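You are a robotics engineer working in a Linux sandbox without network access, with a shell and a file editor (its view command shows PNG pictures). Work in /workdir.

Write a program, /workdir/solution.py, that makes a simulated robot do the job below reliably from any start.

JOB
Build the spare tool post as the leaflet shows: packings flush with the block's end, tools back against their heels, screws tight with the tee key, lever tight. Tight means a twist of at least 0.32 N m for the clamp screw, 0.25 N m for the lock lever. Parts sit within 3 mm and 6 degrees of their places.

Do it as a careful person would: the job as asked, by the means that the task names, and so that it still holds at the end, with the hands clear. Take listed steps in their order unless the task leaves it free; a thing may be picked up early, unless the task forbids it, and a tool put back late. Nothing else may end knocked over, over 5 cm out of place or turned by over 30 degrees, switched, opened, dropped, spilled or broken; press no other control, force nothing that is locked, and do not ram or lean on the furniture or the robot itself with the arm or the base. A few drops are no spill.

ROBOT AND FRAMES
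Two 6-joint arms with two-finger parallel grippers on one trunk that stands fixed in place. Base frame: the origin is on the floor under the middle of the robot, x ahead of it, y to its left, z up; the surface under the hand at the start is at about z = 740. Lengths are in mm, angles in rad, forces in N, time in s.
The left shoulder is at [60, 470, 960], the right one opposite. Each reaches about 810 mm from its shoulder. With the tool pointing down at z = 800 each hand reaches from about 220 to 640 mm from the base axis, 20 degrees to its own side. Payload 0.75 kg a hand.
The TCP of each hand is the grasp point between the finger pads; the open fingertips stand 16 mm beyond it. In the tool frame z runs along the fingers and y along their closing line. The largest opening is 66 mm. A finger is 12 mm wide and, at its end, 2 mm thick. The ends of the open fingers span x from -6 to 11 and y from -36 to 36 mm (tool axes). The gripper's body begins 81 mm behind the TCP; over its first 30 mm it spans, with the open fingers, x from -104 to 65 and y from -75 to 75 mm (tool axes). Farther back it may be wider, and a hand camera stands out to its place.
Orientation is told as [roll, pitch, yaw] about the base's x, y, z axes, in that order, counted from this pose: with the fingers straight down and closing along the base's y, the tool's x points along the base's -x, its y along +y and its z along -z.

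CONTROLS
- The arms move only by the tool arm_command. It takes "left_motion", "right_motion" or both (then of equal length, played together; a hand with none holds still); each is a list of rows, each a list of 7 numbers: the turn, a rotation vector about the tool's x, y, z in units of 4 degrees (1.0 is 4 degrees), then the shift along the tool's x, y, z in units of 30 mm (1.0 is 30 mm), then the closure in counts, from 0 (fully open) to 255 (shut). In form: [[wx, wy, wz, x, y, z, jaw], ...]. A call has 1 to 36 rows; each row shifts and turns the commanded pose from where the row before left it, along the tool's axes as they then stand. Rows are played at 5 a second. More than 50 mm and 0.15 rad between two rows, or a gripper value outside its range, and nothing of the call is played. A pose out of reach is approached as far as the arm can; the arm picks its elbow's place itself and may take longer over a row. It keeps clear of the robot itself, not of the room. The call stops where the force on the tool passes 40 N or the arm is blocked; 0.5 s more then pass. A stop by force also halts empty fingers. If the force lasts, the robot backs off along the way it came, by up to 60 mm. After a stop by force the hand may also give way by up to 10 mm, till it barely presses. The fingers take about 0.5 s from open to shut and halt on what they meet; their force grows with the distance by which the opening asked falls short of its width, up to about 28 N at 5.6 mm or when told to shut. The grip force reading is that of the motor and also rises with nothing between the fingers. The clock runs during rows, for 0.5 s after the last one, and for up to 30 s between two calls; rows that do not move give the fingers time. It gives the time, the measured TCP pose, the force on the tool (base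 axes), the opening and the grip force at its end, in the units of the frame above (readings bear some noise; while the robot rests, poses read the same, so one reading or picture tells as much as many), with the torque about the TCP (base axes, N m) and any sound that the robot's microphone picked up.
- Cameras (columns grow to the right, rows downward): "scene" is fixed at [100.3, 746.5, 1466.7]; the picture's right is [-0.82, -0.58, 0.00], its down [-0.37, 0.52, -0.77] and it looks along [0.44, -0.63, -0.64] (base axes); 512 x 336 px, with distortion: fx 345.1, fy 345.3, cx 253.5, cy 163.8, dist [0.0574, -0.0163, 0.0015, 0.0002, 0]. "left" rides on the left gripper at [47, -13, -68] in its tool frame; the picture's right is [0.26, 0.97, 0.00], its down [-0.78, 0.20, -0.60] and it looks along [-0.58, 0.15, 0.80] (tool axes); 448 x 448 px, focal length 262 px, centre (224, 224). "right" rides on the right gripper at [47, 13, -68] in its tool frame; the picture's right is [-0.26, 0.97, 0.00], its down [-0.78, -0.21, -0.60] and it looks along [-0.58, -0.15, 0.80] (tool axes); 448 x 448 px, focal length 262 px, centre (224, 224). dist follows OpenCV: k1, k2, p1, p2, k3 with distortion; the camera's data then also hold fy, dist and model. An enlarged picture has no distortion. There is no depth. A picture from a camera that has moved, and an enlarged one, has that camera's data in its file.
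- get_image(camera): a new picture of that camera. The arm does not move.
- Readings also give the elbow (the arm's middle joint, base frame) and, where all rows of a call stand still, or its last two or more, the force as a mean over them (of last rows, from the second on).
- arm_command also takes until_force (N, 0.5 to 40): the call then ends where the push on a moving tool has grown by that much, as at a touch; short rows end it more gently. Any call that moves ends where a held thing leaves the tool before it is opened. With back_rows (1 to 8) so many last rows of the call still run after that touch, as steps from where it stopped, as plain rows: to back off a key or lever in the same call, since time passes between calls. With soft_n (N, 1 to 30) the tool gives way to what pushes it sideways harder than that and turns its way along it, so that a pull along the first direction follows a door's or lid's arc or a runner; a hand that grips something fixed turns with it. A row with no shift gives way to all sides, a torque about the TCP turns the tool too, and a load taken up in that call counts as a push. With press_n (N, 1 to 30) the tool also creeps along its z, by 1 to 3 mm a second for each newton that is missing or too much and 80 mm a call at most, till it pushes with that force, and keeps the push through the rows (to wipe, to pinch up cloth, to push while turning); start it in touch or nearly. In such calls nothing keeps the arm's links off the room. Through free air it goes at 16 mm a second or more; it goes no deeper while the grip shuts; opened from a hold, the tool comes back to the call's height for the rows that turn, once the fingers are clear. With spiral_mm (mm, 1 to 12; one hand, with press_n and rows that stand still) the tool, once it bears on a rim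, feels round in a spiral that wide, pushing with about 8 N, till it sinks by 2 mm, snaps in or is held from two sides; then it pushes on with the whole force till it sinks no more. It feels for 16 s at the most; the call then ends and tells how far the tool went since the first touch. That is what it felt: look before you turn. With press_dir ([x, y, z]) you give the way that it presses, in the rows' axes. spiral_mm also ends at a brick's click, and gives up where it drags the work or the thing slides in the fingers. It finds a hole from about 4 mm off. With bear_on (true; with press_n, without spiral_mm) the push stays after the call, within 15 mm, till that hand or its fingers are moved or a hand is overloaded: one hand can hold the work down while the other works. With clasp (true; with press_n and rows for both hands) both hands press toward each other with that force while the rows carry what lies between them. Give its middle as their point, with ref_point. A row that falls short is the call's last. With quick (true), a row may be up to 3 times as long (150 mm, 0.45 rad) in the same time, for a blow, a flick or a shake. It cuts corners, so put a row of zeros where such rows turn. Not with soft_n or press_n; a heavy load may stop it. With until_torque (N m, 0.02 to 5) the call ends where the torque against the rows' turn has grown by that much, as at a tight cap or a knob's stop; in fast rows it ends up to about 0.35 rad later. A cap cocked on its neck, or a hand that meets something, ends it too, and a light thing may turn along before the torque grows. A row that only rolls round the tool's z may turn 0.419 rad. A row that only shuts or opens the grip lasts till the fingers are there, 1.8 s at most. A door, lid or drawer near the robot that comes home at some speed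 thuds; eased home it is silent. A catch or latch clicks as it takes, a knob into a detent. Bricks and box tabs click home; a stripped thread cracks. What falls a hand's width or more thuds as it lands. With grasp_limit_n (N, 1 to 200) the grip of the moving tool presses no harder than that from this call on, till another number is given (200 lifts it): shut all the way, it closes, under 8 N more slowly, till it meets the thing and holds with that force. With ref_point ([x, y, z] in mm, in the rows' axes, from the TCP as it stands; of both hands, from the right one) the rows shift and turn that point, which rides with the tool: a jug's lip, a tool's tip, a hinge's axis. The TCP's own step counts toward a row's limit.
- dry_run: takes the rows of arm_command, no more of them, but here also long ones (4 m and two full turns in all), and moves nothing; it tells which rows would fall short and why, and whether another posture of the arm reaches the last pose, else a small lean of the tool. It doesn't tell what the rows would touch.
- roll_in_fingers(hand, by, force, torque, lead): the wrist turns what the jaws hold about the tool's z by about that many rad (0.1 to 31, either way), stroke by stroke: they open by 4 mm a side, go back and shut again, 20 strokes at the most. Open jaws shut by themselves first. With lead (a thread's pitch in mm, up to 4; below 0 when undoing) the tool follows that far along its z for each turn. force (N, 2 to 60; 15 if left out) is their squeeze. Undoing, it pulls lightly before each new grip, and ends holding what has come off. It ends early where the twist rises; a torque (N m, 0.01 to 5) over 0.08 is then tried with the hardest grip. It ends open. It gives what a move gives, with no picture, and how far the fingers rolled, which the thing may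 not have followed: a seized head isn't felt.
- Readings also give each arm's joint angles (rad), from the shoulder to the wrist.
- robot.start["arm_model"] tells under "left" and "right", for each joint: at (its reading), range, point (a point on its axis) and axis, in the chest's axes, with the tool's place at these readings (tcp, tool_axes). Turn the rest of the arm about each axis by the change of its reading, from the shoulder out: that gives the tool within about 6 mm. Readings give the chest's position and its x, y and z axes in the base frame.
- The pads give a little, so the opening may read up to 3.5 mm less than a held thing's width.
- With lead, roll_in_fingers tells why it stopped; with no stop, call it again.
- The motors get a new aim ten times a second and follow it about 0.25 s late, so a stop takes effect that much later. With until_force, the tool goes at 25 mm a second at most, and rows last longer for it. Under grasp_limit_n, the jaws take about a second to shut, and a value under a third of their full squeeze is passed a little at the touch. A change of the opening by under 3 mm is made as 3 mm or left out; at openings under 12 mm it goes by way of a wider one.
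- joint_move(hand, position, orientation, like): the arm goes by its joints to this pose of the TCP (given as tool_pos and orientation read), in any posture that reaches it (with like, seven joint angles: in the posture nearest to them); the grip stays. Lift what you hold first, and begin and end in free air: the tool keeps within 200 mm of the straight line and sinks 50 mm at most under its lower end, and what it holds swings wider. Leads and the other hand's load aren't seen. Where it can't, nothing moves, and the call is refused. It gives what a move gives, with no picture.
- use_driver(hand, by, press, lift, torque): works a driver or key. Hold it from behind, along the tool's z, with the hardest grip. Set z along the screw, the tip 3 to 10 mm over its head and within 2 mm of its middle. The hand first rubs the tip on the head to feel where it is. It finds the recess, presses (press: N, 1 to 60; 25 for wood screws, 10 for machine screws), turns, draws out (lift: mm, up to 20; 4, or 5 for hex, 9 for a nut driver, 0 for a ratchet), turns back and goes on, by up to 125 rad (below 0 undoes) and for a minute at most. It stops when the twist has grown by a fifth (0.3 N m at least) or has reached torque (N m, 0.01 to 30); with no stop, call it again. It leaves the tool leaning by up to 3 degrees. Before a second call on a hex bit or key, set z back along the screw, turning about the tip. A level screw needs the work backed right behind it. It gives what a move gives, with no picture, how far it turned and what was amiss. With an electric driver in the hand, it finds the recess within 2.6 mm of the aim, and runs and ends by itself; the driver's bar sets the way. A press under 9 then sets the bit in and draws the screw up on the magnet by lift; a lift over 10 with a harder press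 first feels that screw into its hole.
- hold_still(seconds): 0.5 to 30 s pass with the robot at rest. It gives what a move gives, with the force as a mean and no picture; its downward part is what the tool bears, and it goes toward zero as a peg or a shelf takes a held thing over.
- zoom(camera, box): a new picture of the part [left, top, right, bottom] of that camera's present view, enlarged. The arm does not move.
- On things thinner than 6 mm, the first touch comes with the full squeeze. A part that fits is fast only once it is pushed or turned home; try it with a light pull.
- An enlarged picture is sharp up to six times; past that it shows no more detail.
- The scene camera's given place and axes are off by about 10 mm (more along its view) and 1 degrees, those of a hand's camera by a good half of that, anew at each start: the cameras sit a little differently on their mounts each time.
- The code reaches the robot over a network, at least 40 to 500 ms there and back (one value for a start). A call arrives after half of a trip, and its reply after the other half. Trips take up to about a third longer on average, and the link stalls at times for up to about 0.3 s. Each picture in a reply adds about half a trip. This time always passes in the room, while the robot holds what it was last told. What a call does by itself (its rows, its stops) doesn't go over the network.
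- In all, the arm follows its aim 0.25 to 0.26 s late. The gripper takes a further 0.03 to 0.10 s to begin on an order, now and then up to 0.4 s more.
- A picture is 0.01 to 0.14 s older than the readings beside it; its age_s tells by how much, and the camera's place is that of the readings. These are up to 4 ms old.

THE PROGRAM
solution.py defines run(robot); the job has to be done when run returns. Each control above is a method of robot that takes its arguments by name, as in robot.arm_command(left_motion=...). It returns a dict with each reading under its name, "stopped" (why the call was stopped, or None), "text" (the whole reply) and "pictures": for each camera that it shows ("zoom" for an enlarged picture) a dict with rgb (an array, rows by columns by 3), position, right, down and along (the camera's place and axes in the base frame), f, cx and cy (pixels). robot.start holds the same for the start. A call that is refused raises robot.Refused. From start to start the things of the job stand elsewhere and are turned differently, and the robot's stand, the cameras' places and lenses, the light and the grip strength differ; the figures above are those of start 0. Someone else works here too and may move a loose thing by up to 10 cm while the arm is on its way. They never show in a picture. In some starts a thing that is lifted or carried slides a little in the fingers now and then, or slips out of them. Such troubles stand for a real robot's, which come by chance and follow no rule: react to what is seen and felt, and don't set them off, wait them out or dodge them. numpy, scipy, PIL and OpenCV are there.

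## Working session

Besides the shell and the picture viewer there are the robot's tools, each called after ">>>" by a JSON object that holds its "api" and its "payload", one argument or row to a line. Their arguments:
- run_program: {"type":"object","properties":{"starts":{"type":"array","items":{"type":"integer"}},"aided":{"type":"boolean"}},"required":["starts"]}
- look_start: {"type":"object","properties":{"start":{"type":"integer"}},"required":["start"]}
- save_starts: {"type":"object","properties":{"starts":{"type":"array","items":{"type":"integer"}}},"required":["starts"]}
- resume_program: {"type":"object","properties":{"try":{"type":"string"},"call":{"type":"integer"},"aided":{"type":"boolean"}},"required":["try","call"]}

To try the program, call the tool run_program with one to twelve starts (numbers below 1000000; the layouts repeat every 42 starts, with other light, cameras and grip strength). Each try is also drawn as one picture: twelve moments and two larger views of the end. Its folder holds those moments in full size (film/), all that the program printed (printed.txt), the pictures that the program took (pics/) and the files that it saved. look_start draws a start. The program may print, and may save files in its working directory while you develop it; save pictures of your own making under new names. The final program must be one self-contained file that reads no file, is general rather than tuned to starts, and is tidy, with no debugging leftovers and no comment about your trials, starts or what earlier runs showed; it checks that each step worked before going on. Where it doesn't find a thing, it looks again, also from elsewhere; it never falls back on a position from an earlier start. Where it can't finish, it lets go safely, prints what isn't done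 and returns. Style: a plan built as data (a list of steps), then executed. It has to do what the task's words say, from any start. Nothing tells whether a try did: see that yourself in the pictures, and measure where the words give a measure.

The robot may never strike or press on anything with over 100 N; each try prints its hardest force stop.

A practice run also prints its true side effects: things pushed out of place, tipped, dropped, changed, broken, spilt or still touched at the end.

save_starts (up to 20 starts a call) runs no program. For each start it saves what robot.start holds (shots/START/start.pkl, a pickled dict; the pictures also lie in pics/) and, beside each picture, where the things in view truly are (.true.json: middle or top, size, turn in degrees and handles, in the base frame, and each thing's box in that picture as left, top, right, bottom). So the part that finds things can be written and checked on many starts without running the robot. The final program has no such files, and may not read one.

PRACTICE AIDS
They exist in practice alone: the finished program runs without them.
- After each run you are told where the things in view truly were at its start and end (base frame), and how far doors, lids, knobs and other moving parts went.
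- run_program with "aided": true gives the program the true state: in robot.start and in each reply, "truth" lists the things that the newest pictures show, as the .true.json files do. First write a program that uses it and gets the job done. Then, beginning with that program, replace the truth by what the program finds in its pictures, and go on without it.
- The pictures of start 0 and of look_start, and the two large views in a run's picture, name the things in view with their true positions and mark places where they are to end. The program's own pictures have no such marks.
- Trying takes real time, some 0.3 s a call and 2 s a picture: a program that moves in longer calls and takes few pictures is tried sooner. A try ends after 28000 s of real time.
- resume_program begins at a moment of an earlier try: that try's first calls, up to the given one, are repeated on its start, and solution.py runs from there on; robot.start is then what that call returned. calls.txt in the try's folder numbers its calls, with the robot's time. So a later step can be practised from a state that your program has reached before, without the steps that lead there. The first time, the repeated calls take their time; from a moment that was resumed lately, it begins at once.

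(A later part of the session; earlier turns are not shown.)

```bash
cd /workdir && cat src/7_grasp.py && cat src/9_zplan.py
```

```text
# ---------------------------------------------------------------- grasps, and how to get a thing from here to there

def flipped(poses, height):
    return poses + [T @ at(z=height) @ rx(np.pi) for T in poses]


SYMMETRIES = {'sleeve': flipped(turns(24), 48), 'ring': flipped(turns(1), 8), 'collar': flipped(turns(24), 28),
              'washer': flipped(turns(24), 5), 'screw': turns(36), 'key': turns(2), 'block': turns(2)}

# Where a kind of thing may be pinched: the pose of the pinch (closing along its y), its width, and its cost.
PINCHES = {
    'sleeve': [(at(z=34), 18, 0)],
    'ring': [(T @ at(z=z), 54, z - 5) for T in turns(24)[:12] for z in (5, 7)],
    'block': [(at(z=36), 56, 0.3), (rz(QUARTER) @ at(z=32), 52, 0)],
    'packing': [(at(-35, 0, z), 12, 0) for z in (7, 10)] + [(at(x, 0, z), 12, z - 3) for x in (0, 33) for z in (3, 4, 5, 5.5, 6)]
               + [(at(-35.5, 0, 12.5) @ rz(QUARTER), 7, 2)],
    'tool': [(at(x, 0, z), 12, abs(x) / 60) for x, z in ((-40, 9), (-40, 10.5), (0, 7), (32, 7))]
            + [(at(z=6) @ rx(k * QUARTER) @ at(x, 0, 1.5), 12, 1) for k in (1, 2, 3) for x in (-30, 20)],
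    'screw': [(at(z=26), 13, 0)],
    'collar': [(at(z=19), 24, 0)],
    'washer': [(at(z=z), 28, z - 2.5) for z in (2.5, 3.5, 4.5)],
    'lever': [(T @ at(z=z), 30, 0) for T in turns(24)[:12] for z in (8, 19)]
             + [(HANDLE @ at(40) @ rx(k * np.pi / 12), 8.8, 40 + abs(np.sin(k * np.pi / 12)) * 8) for k in range(12)],
    'key': [(at(z=98), 14, 0)] + [(T @ at(z=z), 6, 0) for T in turns(6)[:3] for z in (20, 50)]
           + [(T @ at(20, y, 97.7) @ rx(QUARTER), 16.5, 2) for T in turns(2) for y in (-3, 3)],
}
DEPTHS = {'key': 7, 'lever': 6}
RESTS = {'lever': (0, 1, 2), 'packing': (0, 1, 2), 'washer': [1]}
STOPOVERS = {'block': (1, 2), 'tool': [1], 'packing': [7]}
SPARE, WIDE, LOOK = 10.0, 42.0, 45.0
LIFT, MOMENT = (at(z=22), at(z=45)), 3500


@functools.lru_cache(None)
def grasps(kind):
    """Tool poses in the thing's frame, with their widths and costs."""
    skin, found = SHAPES[kind].skin[0], []
    for (pinch, width, cost), flip, k in itertools.product(PINCHES[kind], turns(2), range(48)):
        G = pinch @ flip @ ry(k * np.pi / 24) @ at(z=DEPTHS.get(kind, 2)) @ at(*-TIP)
        gaps = (gripper_shape(width + 2).distance(apply(inv(G @ at(z=-back)), skin[::2])).min() for back in (0, 20))
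        if G[2, 2] < (0.2 if kind in ('sleeve', 'ring', 'collar', 'washer', 'key') else 0.85) and all(gap > 0 for gap in gaps):
            found.append((G, width, cost))
    return [np.array(column) for column in zip(*found)]


def strain(arm, way):
    """How awkward a run of tool poses is for an arm, which is least exact when stretched; infinite if it cannot."""
    way = np.array(way)
    costs, downward = np.full(way.shape[1:-2], np.inf), (way[..., 2, 2] < -0.3).all(0)
    if downward.any():
        T = way[:, downward].reshape(-1, 4, 4)
        leeway, q = arm.leeway(T).reshape(len(way), -1), inverse(arm.side, T).reshape(len(way), -1, 6)
        cost = np.where(leeway > 0.03, (0.3 / (abs(leeway) + 0.1)) ** 2 + (1.3 / q[..., 2]) ** 4, np.inf)
        costs[downward] = np.where(np.ptp(q, axis=0).max(1) < 2.8, cost.max(0), np.inf)
    return costs


def skewed(tools, skew):
    """Tool poses turned about the vertical through their tips.  A light thing that is pinched so turns to fit."""
    turned = rz(skew) @ tools @ at(*TIP)
    turned[..., 3] = (tools @ at(*TIP))[..., 3]
    return turned @ at(*-TIP)


def opening_for(width, skew=0.0):
    return np.minimum(OPEN, width / np.cos(skew) + SPARE + 16 * abs(np.tan(skew)))


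class Stance:
    """All the ways to hold a thing at one pose and through the motions in way: costs by arm, symmetry and grasp."""

    def __init__(self, cell, thing, T, way=LIFT, symmetries=None, skew=0.0, riders=()):
        self.cell, self.thing, self.way, self.skew, self.riders = cell, thing, way, skew, riders
        G, self.widths, costs = grasps(thing.kind)
        self.places = T @ np.array(symmetries or SYMMETRIES.get(thing.kind, turns(1)))
        self.tools, self.openings = skewed(self.places[:, None] @ G, skew), opening_for(self.widths, skew)
        lowest = (self.tools[..., 2, :3] @ gripper_shape(0).corners.T).min(2) + self.tools[..., 2, 3]
        lowest -= abs(self.tools[..., 2, 1]) * self.openings / 2
        above = lowest - min(TABLE, apply(T, thing.shape.corners)[:, 2].min()) > 0.7
        self.costs = np.full((2, *above.shape), np.inf)
        for cost, arm in zip(self.costs, cell.arms):
            tools = self.tools[above]
            moved = [tools, tools @ at(z=-LOOK)] + [motion @ tools for motion in way]
            cost[above] = strain(arm, moved) + (costs + 0 * above)[above] / 2
            cost += 25 * (way is LIFT and WEIGHTS.get(thing.kind, 0) * length((T[:3, 3] - shoulder(arm.side))[:2]) > MOMENT)
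        self.checked = set()

    def check(self, a, g):
        """Charges the best way with this arm and grasp for its closeness to other things, if that is not done yet."""
        s = self.costs[a, :, g].argmin()
        if (a, s, g) in self.checked:
            return True
        self.checked.add((a, s, g))
        T, points = self.tools[s, g], self.cell.obstacles(self.thing, *self.riders)
        loose = self.openings[g]
        poses = [(loose, T @ at(z=-back)) for back in (0, 15, 30)] + [(max(loose, WIDE), T @ at(z=-LOOK))]
        poses += [(self.widths[g], motion @ T) for motion in self.way]
        free = min(room(gripper_shape(round(opening)), U, points, floor=False) for opening, U in poses)
        self.costs[a, s, g] += 6 / (free + 0.5) if free > 0.8 else np.inf
        return False

    def verified(self):
        """The checked cost of each arm and grasp."""
        for a, g in np.argwhere(self.costs.min(1) < np.inf):
            while self.costs[a, :, g].min() < np.inf and not self.check(a, g):
                pass
        return self.costs.min(1)

    def choice(self, a, g):
        return self.places[self.costs[a, :, g].argmin()]

    def is_possible(self, extra=0.0):
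        """Checks the cheapest ways, with these extra costs, until one stands."""
        while (total := self.costs.min(1) + extra).min() < np.inf:
            if self.check(*np.unravel_index(total.argmin(), total.shape)):
                return True
        return False

    def best(self, extra=0.0):
        """The cheapest arm and grasp."""
        if not self.is_possible(extra):
            raise Unreachable(f'no hand can get at the {self.thing.kind}')
        return np.unravel_index((self.costs.min(1) + extra).argmin(), self.costs[:, 0].shape)


def free_spots(cell, thing):
    """Places on the table with room for a thing: one that suits each arm, and three that both reach."""
    corners = apply(LIES[thing.kind][0], thing.shape.corners)
    free = KDTree(cell.obstacles(thing)[:, :2]).query(cell.table[:, :2])[0] - length(corners[:, :2]).max()
    reach, spots = np.array([length(cell.table - shoulder(side)) for side in SIDES]), []
    cramped = 5 * np.maximum(60 - free, 0) + 5 * np.maximum(90 - cell.margins, 0) + 2000 * (free < 12)
    for cost in (*abs(reach - 420), *[reach.max(0)] * 3):
        taken = np.any([length(cell.table - spot) < 100 for spot in spots], 0)
        spots.append(cell.table[(cost + cramped + 500 * taken).argmin()])
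    return spots


def resting_poses(cell, thing, lies=None):
    """Poses at which a thing may be set down."""
    lies = lies or [LIES[thing.kind][k] for k in RESTS.get(thing.kind, [0])]
    return [at(*spot) @ T @ lie for spot in free_spots(cell, thing) for lie in lies
            for T in turns(1 if is_round(thing.kind) and lean(lie) < 0.1 else 12)]


def cheapest_chain(start, goals, stops, limit):
    """The first leg of the cheapest way to a goal, by up to three stops: arm, grasp and the stance to reach."""
    stances = goals + stops
    best = np.array([stance.costs.min(1) for stance in stances])
    while True:
        to_go = [np.where(np.arange(len(stances)) < len(goals), 0, np.inf)]
        for _ in range(3):
            holding = (best + to_go[-1][:, None, None]).min(0)
            to_go.append(np.where(to_go[0] == 0, 0, (best + holding).min((1, 2)) + 8))
        here, chain = start, []
        for remaining in to_go[::-1]:
            sums = here.costs.min(1) + best + remaining[:, None, None]
            if sums.min() > limit:
                return None
            k, a, g = np.unravel_index(sums.argmin(), sums.shape)
            chain.append((here, stances[k], a, g))
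            here = stances[k]
            if k < len(goals):
                break
        if all([stance.check(a, g) for *ends, a, g in chain for stance in ends]):
            _, end, a, g = chain[0]
            return a, g, end
        for _, stance, *_ in chain:
            best[stances.index(stance)] = stance.costs.min(1)


def plan_transfer(cell, thing, goals):
    """How to begin taking a thing to one of the goals: its stance, the arm, the grasp and the stance to reach."""
    start = Stance(cell, thing, thing.pose)
    if leg := cheapest_chain(start, goals, [], 12):
        return start, *leg
    stops = [Stance(cell, thing, T) for T in resting_poses(cell, thing)]
    if thing.kind in cell.fallen and thing.kind in STOPOVERS:
        lies = [resting(thing.kind, pose(thing.pose)), *[LIES[thing.kind][k] for k in STOPOVERS[thing.kind]]]
        for T in resting_poses(cell, thing, lies):
            stops.append(Stance(cell, thing, T))
            stops[-1].costs += 6
    for skew in (0, 14, -14, 28, -28, 42, -42, 56, -56, 70, -70):
        start = Stance(cell, thing, thing.pose, skew=skew * DEG) if skew else start
        if leg := cheapest_chain(start, goals, stops, 45 + 30 * (thing.kind in cell.fallen)):
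            return start, *leg
    raise Trouble(f'there is no way to take the {thing.kind} to its place')


# ---------------------------------------------------------------- the steps of the job

def calibrate(cell):
    cell.sightings.clear()
    for arm in cell.arms:
        cell.find_fingers(arm)
        cell.travel(arm, cell.home(arm))
    for arm in cell.arms:
        cell.calibrate(arm)


def bring_within_reach(cell):
    """Moves the parts that the finished post would shield from both hands."""
    block = cell.slide.pose @ at(z=8)
    post = [Thing('block', block), Thing('collar', block @ at(z=42))]
    post += [Thing(kind, block @ place @ on) for place in PACKING_PLACES
             for kind, on in (('packing', at()), ('tool', ON_PACKING))]
    for thing in cell.standing():
        if thing.kind in PINCHES and thing.kind != 'key' and length(thing.middle - cell.slide.middle) < 260:
            everything, cell.things = cell.things, [t for t in cell.things if t.kind not in PINCHES] + post
            stances = (Stance(cell, thing, thing.pose, skew=skew * DEG) for skew in (0, 28, -28, 56, -56))
            shielded = not any(stance.is_possible() for stance in stances)
            cell.things = everything
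            if shielded and cell.inspect(thing):
                move_aside(cell, thing)


def put_on_stud(cell, kind, base, height, hovers):
    seat, thing = cell.slide.pose @ at(z=height), locate(cell, kind)
    for _ in range(3):
        thing.pose = thing.pose @ max(SYMMETRIES[kind], key=lambda turn: np.trace((thing.pose @ turn)[:3, :3]))
        if length(gap(thing.pose, seat) * [0, 0, 25, 1, 1, 1]) < 4:
            thing.mounted = True
            return
        thing = thread_on(cell, thing, cell.all(base)[0], seat, hovers)
    raise Trouble(f'the {kind} is not on its seat')


def put_in_slot(cell, kind, slot):
    if kind == 'tool' and ('tool', slot) not in cell.fitted:
        put_in_slot(cell, 'packing', slot)
    if (kind, slot) not in cell.fitted:
        slide_in(cell, kind, slot, *ENTRIES[kind, slot])
    set_right(cell, slot, 1.1)


def put_in_screw(cell, number):
    if ('screw', number) in cell.fitted:
        examine(cell, cell.fitted['screw', number], cell.block)
    else:
        start_thread(cell, 'screw', number, cell.block, SCREW_HOLES[number], LEAD_IN)
    run_down(cell, cell.fitted['screw', number], SCREW_HOLES[number])


def put_on_lever(cell):
    if ('lever', 0) in cell.fitted:
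        lever = cell.fitted['lever', 0]
        examine(cell, lever, cell.slide, [lever.pose @ turn for turn in turns(18)])
    else:
        start_thread(cell, 'lever', 0, cell.slide, STUD_TOP * Z, LEVER_LEAD_IN)
    run_lever_down(cell, cell.fitted['lever', 0])


def tighten_lever(cell):
    put_on_lever(cell)
    if not any(pull_lever(cell, cell.fitted['lever', 0]) for _ in range(12)):
        raise Trouble('the lever does not get tight')


def clear_hands(cell):
    for arm in cell.arms:
        cell.travel(arm, cell.home(arm))


ENTRIES = {('packing', 0): (0, 0, 4), ('packing', 1): (20, 20, 4), ('tool', 0): (2.8, -0.4, 2.3), ('tool', 1): (2.8, 0, 2.3)}
PLAN = [
    ('calibrate the arms on the slide', calibrate),
    ('find the parts', Cell.survey),
    ('bring the parts within reach', bring_within_reach),
    ('put the sleeve on', put_on_stud, 'sleeve', 'slide', 0, [STUD_TOP + 3]),
    ('put the ring on', put_on_stud, 'ring', 'sleeve', 0, [STUD_TOP + 4, 51]),
    ('put the block on', put_on_stud, 'block', 'sleeve', 8, [96, 44]),
    *[(f'put {kind} {slot + 1} in', put_in_slot, kind, slot) for kind, slot in ENTRIES],
    *[(f'run screw {number + 1} down', put_in_screw, number) for number in range(4)],
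    *[(f'check slot {slot + 1}', set_right, slot, 1.9) for slot in (0, 1)],
    *[(f'look at the socket of screw {number + 1}', find_socket, number) for number in range(4)],
    *[(f'tighten screw {number + 1}', tighten, number) for number in range(4)],
    ('put the key back', stow_key),
    ('square the block', square_block),
    ('put the collar on', put_on_stud, 'collar', 'slide', 50.3, [STUD_TOP - 47]),
    ('put the washer on', put_on_stud, 'washer', 'slide', 78.6, [STUD_TOP - 75]),
    ('run the lever down', put_on_lever),
    ('tighten the lever', tighten_lever),
    ('take the hands away', clear_hands),
]
ATTEMPTS = 4


def back_out(cell, arm):
    """Frees a hand, and what it holds, from whatever they are close to."""
    arm.rows, points = [], cell.obstacles()
    if not arm.held:
        arm.grip(arm.opening + 6 * (arm.jaw > 250 and arm.opening > 2))
    load = room(arm.held.shape, arm.pose @ arm.held.in_hand, points) if arm.held else np.inf
    if min(load, room(gripper_shape(round(arm.opening)), arm.pose, points)) < 8:
        way_out = at(z=LOOK) @ arm.pose if arm.way_out is None else arm.way_out
        arm.glide(way_out if arm.held else arm.pose @ at(z=-LOOK), step=6, free=False)


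def lay_down(cell, arm):
    """Lays the held thing on the table: as it is meant to rest if the grasp allows that, else as it is held."""
    thing, points = arm.held, cell.obstacles()
    as_held = resting(thing.kind, pose(arm.pose @ thing.in_hand))
    for places in ([T @ turn for T in resting_poses(cell, thing) for turn in SYMMETRIES.get(thing.kind, turns(1))],
                   [at(*spot) @ turn @ as_held for spot in free_spots(cell, thing) for turn in turns(12)]):
        tools = np.array(places) @ inv(thing.in_hand)
        costs = strain(arm, [tools, at(z=30) @ tools])
        for T in tools[costs.argsort()[:min(100, (costs < np.inf).sum())]]:
            if room(gripper_shape(round(arm.width + SPARE)), T, points) > 0.5:
                cell.travel(arm, at(z=30) @ T)
                arm.glide(T, step=6, free=False)
                return let_go(arm)
    raise Trouble(f'there is no place to lay the {thing.kind} down')


def recover(cell, keep_key):
    """Brings both arms back to where any step can begin."""
    for arm in cell.arms:
        if arm.held and arm.held.mounted or arm.held and arm.held is arm.twin.held:
            let_go(arm)
        back_out(cell, arm)
    for arm in cell.arms:
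        if arm.held and arm.held.kind != 'key':
            lay_down(cell, arm)
        elif arm.held and not keep_key:
            stow_key(cell)
    for arm in cell.arms:
        if not arm.held:
            cell.travel(arm, cell.home(arm))


def attempt(action, *arguments):
    """Tells whether an action went through; prints the reason if not."""
    try:
        action(*arguments)
        return True
    except Exception as trouble:
        print(f'{trouble}')
        say('   TROUBLE', traceback.format_exc())
        return False


def release(cell):
    for arm in cell.arms:
        if arm.held:
            arm.rows = []
            let_go(arm)


def execute(cell, plan):
    for number, (name, action, *arguments) in enumerate(plan):
        say('#####', name)
        for tries_left in reversed(range(ATTEMPTS)):
            if attempt(action, cell, *arguments):
                break
            if not any(attempt(recover, cell, tries_left > 0) for _ in range(3)):
                attempt(release, cell)
                attempt(recover, cell, False)
        else:
            print('Not done:', '; '.join(step[0] for step in plan[number:]))
            return
        keep(cell, PLAN.index(plan[number]))
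    print('The tool post is built.')


def run(robot):
    execute(Cell(robot), PLAN)
```

```bash
cd /workdir && cat src/8_handle.py
```

```text
# ---------------------------------------------------------------- taking, gauging and putting

def close_on(cell, arm, thing, T, g, skew=0.0):
    """Shuts the fingers on a thing that is at T, with its grasp g."""
    G, width = (column[g] for column in grasps(thing.kind)[:2])
    opening = opening_for(width, skew)
    cell.travel(arm, skewed(T @ G, skew) @ at(z=-LOOK), max(WIDE, opening))
    view = cell.aimed(cell.view(arm, apply(T, thing.shape.corners), 1.4), thing)
    fits = [refine(thing.shape, start, belief((0.7, 0.7, 3), (2, 2, 1)), [view], pivot=apply(start, thing.shape.middle))
            for start in (T, view.slid(thing.shape, T, 4 * view.scale(T[:3, 3]), level=True))]
    fit = max(fits, key=lambda f: f.score + view.overlap(thing.shape, f.pose))
    if fit.score < 0.3:
        raise Trouble(f'the {thing.kind} is not where it was')
    thing.pose, tool = fit.pose, skewed(fit.pose @ G, skew)
    arm.grip(opening)
    for back in (7, 0):
        arm.glide(tool @ at(z=-back), step=8)
        arm.settle(tool @ at(z=-back), sideways=1.2, height=1.0)
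    arm.grip(0, grasp_limit_n=200)
    if skew:
        arm.grip(0)
    arm.held, arm.grasp, arm.width, thing.in_hand = thing, g, width, inv(G)
    arm.check_hold()


def take(cell, stance, a, g):
    """Lifts a thing out of its stance, and off the stud if it is on it."""
    arm, thing = cell.arms[a], stance.thing
    close_on(cell, arm, thing, stance.choice(a, g), g, stance.skew)
    threaded = cell.slide.pose[2, 3] + STUD_TOP - apply(thing.pose, thing.shape.corners)[:, 2].min()
    arm.way_out = at(z=max(45, cell.on_stud(thing) * (threaded + 10))) @ arm.pose
    arm.glide(arm.way_out, step=8, free=False)
    arm.check_hold()
    return arm


def let_go(arm, back=LOOK):
    if arm.held is not arm.twin.held:
        arm.held.pose = arm.pose @ arm.held.in_hand
    arm.held = None
    T = arm.pose
    arm.queue(arm.aim(arm.q, 0))
    arm.grip(opening_for(arm.width))
    arm.glide(T @ at(z=-back), step=8, free=False)


def find_in_hand(arm, views):
    """Measures how the held thing sits between the fingers, where it may have turned or slid."""
    thing, best = arm.held, None
    arm.check_hold()
    for turn, slide in ((at(), 0), (at(), 5), (ry(0.2), 0), (ry(-0.2), 0), (at(), 10), (ry(0.4), 0), (ry(-0.4), 0),
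                        (rz(0.2), 0), (rz(-0.2), 0)):
        start = at(z=-slide) @ arm.pose @ about(TIP, turn) @ thing.in_hand
        prior = belief((2, 6, 2), (3, 1.5, 3), arm.pose)
        fit = refine(thing.shape, start, prior, views, (10, 7, 5, 3, 2, 1.3, 1), apply(arm.pose, TIP))
        best = fit if best is None or fit.score > best.score + 0.03 else best
        if best.score > 0.6:
            break
    if best.score < 0.25:
        raise Trouble(f'the {thing.kind} is not seen in the fingers')
    thing.pose, thing.in_hand = best.pose, inv(arm.pose) @ best.pose


def set_down(cell, arm, T):
    thing = arm.held
    cell.travel(arm, at(z=30) @ T @ inv(thing.in_hand))
    find_in_hand(arm, [cell.aimed(cell.view(arm, apply(arm.pose @ thing.in_hand, thing.shape.corners), 1.5), thing)])
    for height in (6, -1):
        arm.glide(at(z=height) @ T @ inv(thing.in_hand), step=6, free=height > 0)
    let_go(arm)
    thing.pose = T


def move_aside(cell, thing):
    """Sets a loose thing down on a free part of the table."""
    start, a, g, end = plan_transfer(cell, thing, [Stance(cell, thing, T) for T in resting_poses(cell, thing)])
    set_down(cell, take(cell, start, a, g), end.choice(a, g))


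def covering(cell, thing):
    """A loose part that lies on this thing, or None."""
    for other in cell.standing(thing):
        if other.kind in PINCHES and not other.mounted and other.middle[2] > thing.middle[2] + 2:
            if room(thing.shape, thing.pose, apply(other.pose, other.shape.skin[0]), floor=False) < 2.5:
                return other


def is_there(cell, thing):
    """Looks closely at a loose thing, on the table or on the post, and corrects its pose."""
    if thing.middle[2] < cell.slide.pose[2, 3] or length((thing.middle - cell.slide.pose[:3, 3])[:2]) > 80:
        return cell.inspect(thing)
    fallen = [pose(thing.pose, apply(cell.slide.pose, z * Z)) for z in range(0, 97, 6) if cell.on_stud(thing)]
    with contextlib.suppress(Missing):
        examine(cell, thing, cell.slide, fallen)
        return True
    return False


def locate(cell, kind):
    """A loose thing of this kind, freshly looked at."""
    for shift, swing in (((0, 0), 0.0), ((40, -50), 0.5), ((-20, 50), -0.5), (None, None)):
        loose = [t for t in cell.all(kind) if not t.mounted]
        thing = min(loose, key=lambda t: length(t.middle - cell.slide.middle) / 100 - t.middle[2], default=None)
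        if thing and is_there(cell, thing):
            return thing
        if shift:
            cell.survey(shift, swing)
            cell.fallen.add(kind)
    raise Trouble(f'no {kind} is found')


def fetch(cell, thing, goals):
    """Gets a thing into a hand so that it can go to one of its goals; returns the arm and the pose to go to."""
    if (other := covering(cell, thing)) and cell.inspect(other):
        move_aside(cell, other)
        thing = locate(cell, thing.kind)
    for _ in range(5):
        start, a, g, end = plan_transfer(cell, thing, stances := goals(thing))
        arm = take(cell, start, a, g)
        if end in stances:
            return arm, end.choice(a, g)
        set_down(cell, arm, end.choice(a, g))
        if not cell.inspect(thing):
            break
    raise Trouble(f'the {thing.kind} could not be taken the right way round')


def meeting_places(cell, thing):
    """Poses in free air at which the hands may pass a thing, with their costs."""
    tilts, points = (0, 45, -45, 90, -90) if thing.kind in cell.fallen else [0], cell.obstacles(thing)
    places = [at(x, y, z) @ turn @ rx(tilt * DEG) for x in (410, 480) for y in range(-210, 211, 70) for z in (840, 920)
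              for turn in turns(24) for tilt in tilts]
    places = np.array([T for T in places if room(thing.shape, T, points) > 20])
    return places, 2 * (length(places[:, :2, 3] - cell.slide.middle[:2]) < 130) + (places[:, 2, 3] - TABLE) / 200


def hands_fit(kind, *pair):
    """Tells whether, with these two grasps, each hand can come and go while the other one holds the thing."""
    G, widths, _ = grasps(kind)
    skins = [apply(G[g], gripper_shape(round(widths[g] + SPARE)).skin[0]) for g in pair]
    return all(room(gripper_shape(WIDE if back == LOOK else round(widths[g] + 2 * SPARE)), G[g] @ at(z=-back), skin, False) > 7
               for back in (0, 20, LOOK) for g, skin in zip(pair, skins[::-1]))


class Relay:
    """The ways to pass a thing from hand to hand: costs by the grasps of the left and of the right hand."""

    def __init__(self, cell, thing):
        self.kind, self.points, G = thing.kind, cell.obstacles(thing), grasps(thing.kind)[0]
        self.places, costs = meeting_places(cell, thing)
        self.ease = np.float32([[strain(arm, [self.places @ H, self.places @ H @ at(z=-70)]) + costs / 2 for H in G]
                                for arm in cell.arms])
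        self.costs = np.array([(row[fine] + self.ease[1][:, fine]).min(1, initial=np.inf) + 4
                               for row, fine in zip(self.ease[0], self.ease[0] < np.inf)])
        for point, least in ((TIP, 25), (-100 * Z, 125)):
            spots = (G @ at(*point))[:, :3, 3]
            self.costs[length(spots[:, None] - spots) < least] = np.inf

    def place(self, left, right):
        """The best free place to meet with these grasps.  If there is none, they are ruled out."""
        totals, holds = self.ease[0, left] + self.ease[1, right], grasps(self.kind)[0][[left, right]]
        for T in self.places[totals.argsort()[:hands_fit(self.kind, left, right) * min(12, (totals < np.inf).sum())]]:
            if all(room(gripper_shape(WIDE), T @ H, self.points) > 20 for H in holds):
                return T
        self.costs[left, right] = np.inf

    def chain(self, firsts, lasts):
        """The cheapest first arm and grasp; then, for each hand-over, its place and the taker's grasp."""
        while True:
            links, to_go = np.array([self.costs, self.costs.T]), [lasts]
            for _ in range(3):
                to_go.append(np.minimum(lasts, (links + to_go[-1][::-1, None]).min(2)))
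            if (totals := firsts + to_go.pop()).min() == np.inf:
                raise Unreachable(f'the hands cannot pass the {self.kind}')
            (a, g), passes = (first := np.unravel_index(totals.argmin(), totals.shape)), []
            while to_go and (sums := links[a, g] + to_go.pop()[1 - a]).min() < lasts[a, g]:
                taken = sums.argmin()
                passes.append((self.place(*(g, taken)[::1 - 2 * a]), taken))
                a, g = 1 - a, taken
            if all(T is not None for T, _ in passes):
                return first, passes


def plan_relay(cell, thing, firsts, lasts):
    """How to get from a first to a last hold on a thing, by costs for each arm and grasp; as in Relay.chain."""
    if (totals := firsts + lasts).min() < firsts.min() + lasts.min() + 9:
        return np.unravel_index(totals.argmin(), totals.shape), []
    return Relay(cell, thing).chain(firsts, lasts)


def hand_over(cell, giver, T, g):
    """Passes the held thing, at the pose T, to the other hand."""
    taker, thing = giver.twin, giver.held
    cell.travel(giver, T @ inv(thing.in_hand))
    close_on(cell, taker, thing, giver.pose @ thing.in_hand, g)
    let_go(giver, 70)
    taker.check_hold()
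    return taker


def watch(cell, arm, points):
    """Brings the other hand's camera to where it sees these points, across this hand's line of sight."""
    other, centre, options = arm.twin, points.mean(0), []
    sight = unit((centre - (arm.pose @ arm.lens)[:3, 3])[:2])
    blockers = [(gripper_shape(round(arm.opening)), arm.pose)] + [(t.shape, t.pose) for t in cell.things if t.mounted]
    near = max(230, length(centre - shoulder(other.side)) - 540)
    poses = [other.looking(centre, distance, other.azimuth(centre) + swing * DEG, tilt * DEG, pixel=(0, -0.36))
             for distance, swing, tilt in itertools.product((near, near + 60), range(-75, 76, 15), (25, 40, 55))]
    for k, T in enumerate([other.pose] + poses):
        camera = T @ other.lens
        eye, (x, y, z) = camera[:3, 3], apply(inv(camera), centre)
        if other.leeway(T) > 0.03 and abs(x) < 0.3 * z and -0.55 * z < y < -0.2 * z and z < near + 70:
            hidden = np.any([shape.hides(apply(inv(U), eye), apply(inv(U), points)) for shape, U in blockers], 0).mean()
            ray = unit(centre - eye)
            cost = 3 * hidden + 1.5 * (unit(ray[:2]) @ sight) ** 2 + 2 * (ray[2] + 0.5) ** 2 + z / 500 - 0.3 * (k == 0)
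            options.append((cost, k, T))
    for _, k, T in sorted(options):
        if k == 0 and other.jaw == 0:
            return
        if cell.apart(other, other.joints(T)) > 35 and room(gripper_shape(66), T, cell.obstacles()) > 20:
            cell.open_jaw(other, OPEN)
            way = cell.free_way(other, other.joints(T))
            if way and min(cell.apart(other, q) for q in way) > 15:
                return other.arrive(way)
    raise Unreachable('the other hand finds no place to watch from')


def anchor(cell, views, base):
    """Corrects each view's camera so that the base is seen where it is known to be."""
    for view in views:
        cell.aimed(view, base)
        start = base.pose if base.mounted else view.slid(base.shape, base.pose, 14 * view.scale(view.target))
        fit = refine(base.shape, start, belief(0.3, 1.5), [view], (8, 5, 3, 2, 1.3, 1), view.target)
        if fit.score > 0.3 and fit.points > 15:
            view.camera = base.pose @ inv(fit.pose) @ view.camera


def remeasure(cell, views, thing, guesses=()):
    """Fits a mounted thing anew, from its last pose and from the guesses; tells whether it was seen clearly."""
    views = [cell.aimed(view, thing) for view in views]
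    fits = [refine(thing.shape, T, belief((0.7, 0.7, 3), (2, 2, 1.5)), views, (10, 7, 5, 3, 2, 1.3, 1),
                   apply(T, thing.shape.middle)) for T in (thing.pose, *guesses)]
    fits = [fit for fit in fits if fit.score > 0.4 and shows_colours(views, thing.shape, fit.pose)]
    if fits:
        cell.move(thing, max(fits, key=lambda f: f.score).pose)
    return bool(fits)


def gauge(cell, arm, thing, base, guesses=()):
    """Measures a thing against its base with both cameras, and returns their views."""
    held = thing is arm.held
    skin = thing.shape.skin[0]
    points = apply(arm.pose @ thing.in_hand if held else thing.pose, skin[length(skin) < 70])
    watch(cell, arm, points[::len(points) // 24])
    ground = cell.slide if base.mounted else base
    around = apply(ground.pose, 36 * circle(8) if base.mounted else base.shape.corners)
    points = np.concatenate([points, around, *[apply(T, thing.shape.corners) for T in guesses]])
    views = [cell.view(a, points, 1.1) for a in cell.arms]
    for view in views:
        view.target = points.mean(0)
    anchor(cell, views, ground)
    if base is not ground and remeasure(cell, views, base):
        anchor(cell, views, base)
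    if held:
        find_in_hand(arm, [cell.aimed(view, thing) for view in views])
    elif not remeasure(cell, views, thing, guesses):
        raise Missing(f'the {thing.kind} is not seen in its place')
    return views


def examine(cell, thing, base, guesses=()):
    """Brings both cameras to a thing on the post and measures it.  If it is gone, it no longer counts as fitted."""
    arm = cell.nearest_arm(thing.middle + 5 * (thing.middle - cell.slide.pose[:3, 3]) * Y)
    for swing in (0, 0.5, -0.5):
        if cell.look_from_above(arm, thing.middle, 200, swing, 30):
            with contextlib.suppress(Missing):
                return gauge(cell, arm, thing, base, guesses)
    cell.unfit(thing)
    raise Missing(f'the {thing.kind} is not on the post')


def bring(arm, T, tip=(0, 0, 0), **tolerances):
    """Moves the held thing to a pose through free air, taking most care of its point tip."""
    goal = T @ inv(arm.held.in_hand)
    if arm.leeway(goal) < -0.08:
        raise Trouble(f'the {arm.held.kind} sits too askew in the fingers')
    if length(gap(goal, arm.pose) * [50, 50, 50, 1, 1, 1]) > 5:
        arm.glide(goal, step=8)
    arm.settle(goal, apply(arm.held.in_hand, tip), **tolerances)


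def shift(cell, thing, motion, riders=()):
    """Takes hold of a thing on the post and moves it a little, with whatever rides on it."""
    stance = Stance(cell, thing, thing.pose, [motion], turns(1), riders=riders)
    a, g = stance.best(np.where(stance.widths < 10 * len(riders), np.inf, 0))
    arm = cell.arms[a]
    close_on(cell, arm, thing, thing.pose, g)
    arm.glide(motion @ arm.pose, step=2, free=False)
    let_go(arm)
    return arm


def feel_in(arm, T):
    """Presses the held thing toward a pose, in growing circles; tells whether it has sunk there."""
    for offsets in ([0 * X], *[radius * circle(12) for radius in (1.3, 2.6, 4, 5.5)]):
        arm.glide(*[at(*offset) @ T @ inv(arm.held.in_hand) for offset in offsets], step=3, free=False)
        say('   entry', gap(T, arm.pose @ arm.held.in_hand)[3:], FT(arm)[0])
        if (arm.pose @ arm.held.in_hand)[2, 3] < T[2, 3] + 7:
            return True
    return False


def line_up(cell, arm, base, aim, slack):
    """Brings the held thing to the pose aim(), by what the cameras show."""
    for _ in range(4):
        gauge(cell, arm, arm.held, base)
        off = gap(aim(), arm.held.pose)
        bring(arm, aim(), height=0.8)
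        say('   lined', arm.held.kind, off[:3] / DEG, off[3:], 'left', gap(aim(), arm.pose @ arm.held.in_hand)[3:])
        if (abs(off) < np.multiply(slack, [DEG] * 3 + [1] * 3)).all():
            return


def thread_on(cell, thing, base, seat, hovers):
    """Lowers a part over the stud onto its seat, lining it up at each of the hovering heights."""
    arm, seat = fetch(cell, thing, lambda t: [Stance(cell, t, seat, [at(z=h) for h in (hovers[-1] / 2, *hovers)])])
    thing, seat[:2, 3] = arm.held, base.pose[:2, 3]
    cell.travel(arm, at(z=hovers[0] + 6) @ seat @ inv(thing.in_hand))
    for hover, below in zip(hovers, [*hovers[1:], 0]):
        for _ in range(3):
            line_up(cell, arm, cell.slide, lambda: at(z=hover) @ seat, (3, 3, 3, 3, 3, 20))
            if feel_in(arm, at(z=hover - 15) @ seat):
                break
        else:
            raise Trouble(f'the {thing.kind} does not go on')
        arm.glide(at(z=below + 2 * (below > 0)) @ seat @ inv(thing.in_hand), step=6, free=False)
    gauge(cell, arm, thing, cell.slide)
    say('   seated', G(thing.pose, seat), FT(arm)[0])
    if thing.pose[2, 3] > seat[2, 3] + 4:
        wiggle = [at(z=-4) @ seat @ rz(turn * DEG) @ inv(thing.in_hand) for turn in (0, 5, -5, 10, -10, 0)]
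        arm.glide(*wiggle, step=3, turn=0.04, free=False)
    let_go(arm)
    gauge(cell, arm, thing, cell.slide, [seat])
    say('   released', G(thing.pose, seat), tr(thing.kind, thing.middle))
    return thing


def easiest(cell, thing, ways, opening, margin=2.0):
    """Of several ways, each a list of tool poses, the one that an arm takes most easily; and that arm."""
    points = cell.obstacles(thing)
    costs = [(float(strain(arm, way)), a, k) for a, arm in enumerate(cell.arms) for k, way in enumerate(ways)]
    for cost, a, k in sorted(costs):
        if cost < np.inf and all(room(gripper_shape(opening), T, points) > margin for T in ways[k]):
            return cell.arms[a], k
    raise Unreachable(f'no hand can get at the {thing.kind}')


def place_in_slot(cell, kind, slot):
    """Where a packing belongs, or a tool against the heel of its packing: x is toward the tool's tip, y outward."""
    place = cell.block.pose @ PACKING_PLACES[slot]
    if kind == 'packing':
        return place
    return place @ at(apply(inv(place), cell.fitted['packing', slot].pose[:3, 3])[0]) @ ON_PACKING


def slide_in(cell, kind, slot, entry, end, lift):
    """Brings a packing or a tool into its slot from the side.  It enters, and ends, so far ahead of its place."""
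    def seat(x, y, z):
        return place_in_slot(cell, kind, slot) @ at(x, y, z)

    outward = [at(y=y * (1, -1)[slot]) for y in (13, 26)]
    arm, _ = fetch(cell, locate(cell, kind), lambda t: [Stance(cell, t, seat(entry, 0, lift), outward)])
    thing = arm.held
    cell.travel(arm, seat(entry, 28, lift + 3) @ inv(thing.in_hand))
    for _ in range(3):
        line_up(cell, arm, cell.block, lambda: seat(entry, 17, lift), (3, 1.2, 2, 3, 20, 2))
        arm.glide(seat(entry, 1, lift) @ inv(thing.in_hand), step=3, free=False)
        views = gauge(cell, arm, thing, cell.block)
        if kind == 'tool' and not remeasure(cell, views, cell.fitted['packing', slot]):
            break
        say('   inside', G(thing.pose, seat(entry, 1, lift)))
        if length(gap(seat(entry, 1, lift), thing.pose)[3:]) < 4:
            bring(arm, seat(end, 0.2, lift / 2), tries=3, free=False)
            arm.glide(seat(end, 0.2, -0.7) @ inv(thing.in_hand), step=2, free=False)
            thing.mounted, cell.fitted[kind, slot] = True, thing
            return let_go(arm)
        arm.glide(at(y=(1, -1)[slot] * 12) @ arm.pose, step=3, free=False)
    raise Trouble(f'the {kind} does not go into its slot')


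def push_flush(cell, packing, short):
    """Pushes a packing on with one fingertip until the other one meets the block's end."""
    ways = [[cell.block.pose @ at(-26 - back, -15, 12.4) @ tool_axes(0, tilt * DEG) @ at(2.1, 0, -16)
             for back in (short + 12, short + 4, 3)] for tilt in range(35, 70, 5)]
    arm, k = easiest(cell, packing, ways, 14)
    cell.travel(arm, ways[k][0], 14)
    before = cell.block.pose
    gauge(cell, arm, packing, cell.block)
    _, near, end = cell.block.pose @ inv(before) @ ways[k]
    arm.glide(near, step=5)
    arm.settle(near, height=0.6)
    arm.glide(at(4) @ end, step=2.5, free=False)
    arm.glide(at(-20, 0, 15) @ end, free=False)
    return arm


def misplacement(cell, kind, slot):
    """How far a part lies ahead of its place in a slot, how far outward and how it is turned; and the worst of these."""
    turn, ahead, outward = gap(inv(place_in_slot(cell, kind, slot)) @ cell.fitted[kind, slot].pose, np.eye(4))[2:5]
    ahead = max(ahead, 0) if kind == 'tool' else ahead
    say('   off', kind, slot, np.array([ahead, outward, turn / DEG]), parts())
    return ahead, outward, turn, max(abs(ahead), 0.75 * abs(outward), abs(turn) / (2.3 * DEG))


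def set_right(cell, slot, slack):
    """Measures the packing and the tool in a slot, and moves them until they are in their places."""
    things = [cell.fitted[kind, slot] for kind in ('tool', 'packing') if (kind, slot) in cell.fitted]
    views = examine(cell, things[0], cell.block)
    for _ in range(5):
        if len(things) > 1 and not remeasure(cell, views, things[1]):
            examine(cell, things[1], cell.block)
        thing = next((t for t in things if misplacement(cell, t.kind, slot)[3] > slack), None)
        if thing is None:
            return
        (ahead, outward, turn, worst), place = misplacement(cell, thing.kind, slot), place_in_slot(cell, thing.kind, slot)
        try:
            if slot == 1 and ahead > slack and len(things) == 1:
                arm = push_flush(cell, thing, ahead)
            else:
                arm = shift(cell, thing, place @ inv(place @ at(ahead, outward) @ rz(turn)), things[:things.index(thing)])
        except Unreachable:
            if worst < 2.9:
                return
            raise
        place = place_in_slot(cell, things[0].kind, slot)
        views = gauge(cell, arm, things[0], cell.block, [place @ at(x * np.sign(ahead)) for x in np.arange(0, abs(ahead), 3)])
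        slack += 0.3
    raise Trouble('the parts in the slot do not come to their places')
```

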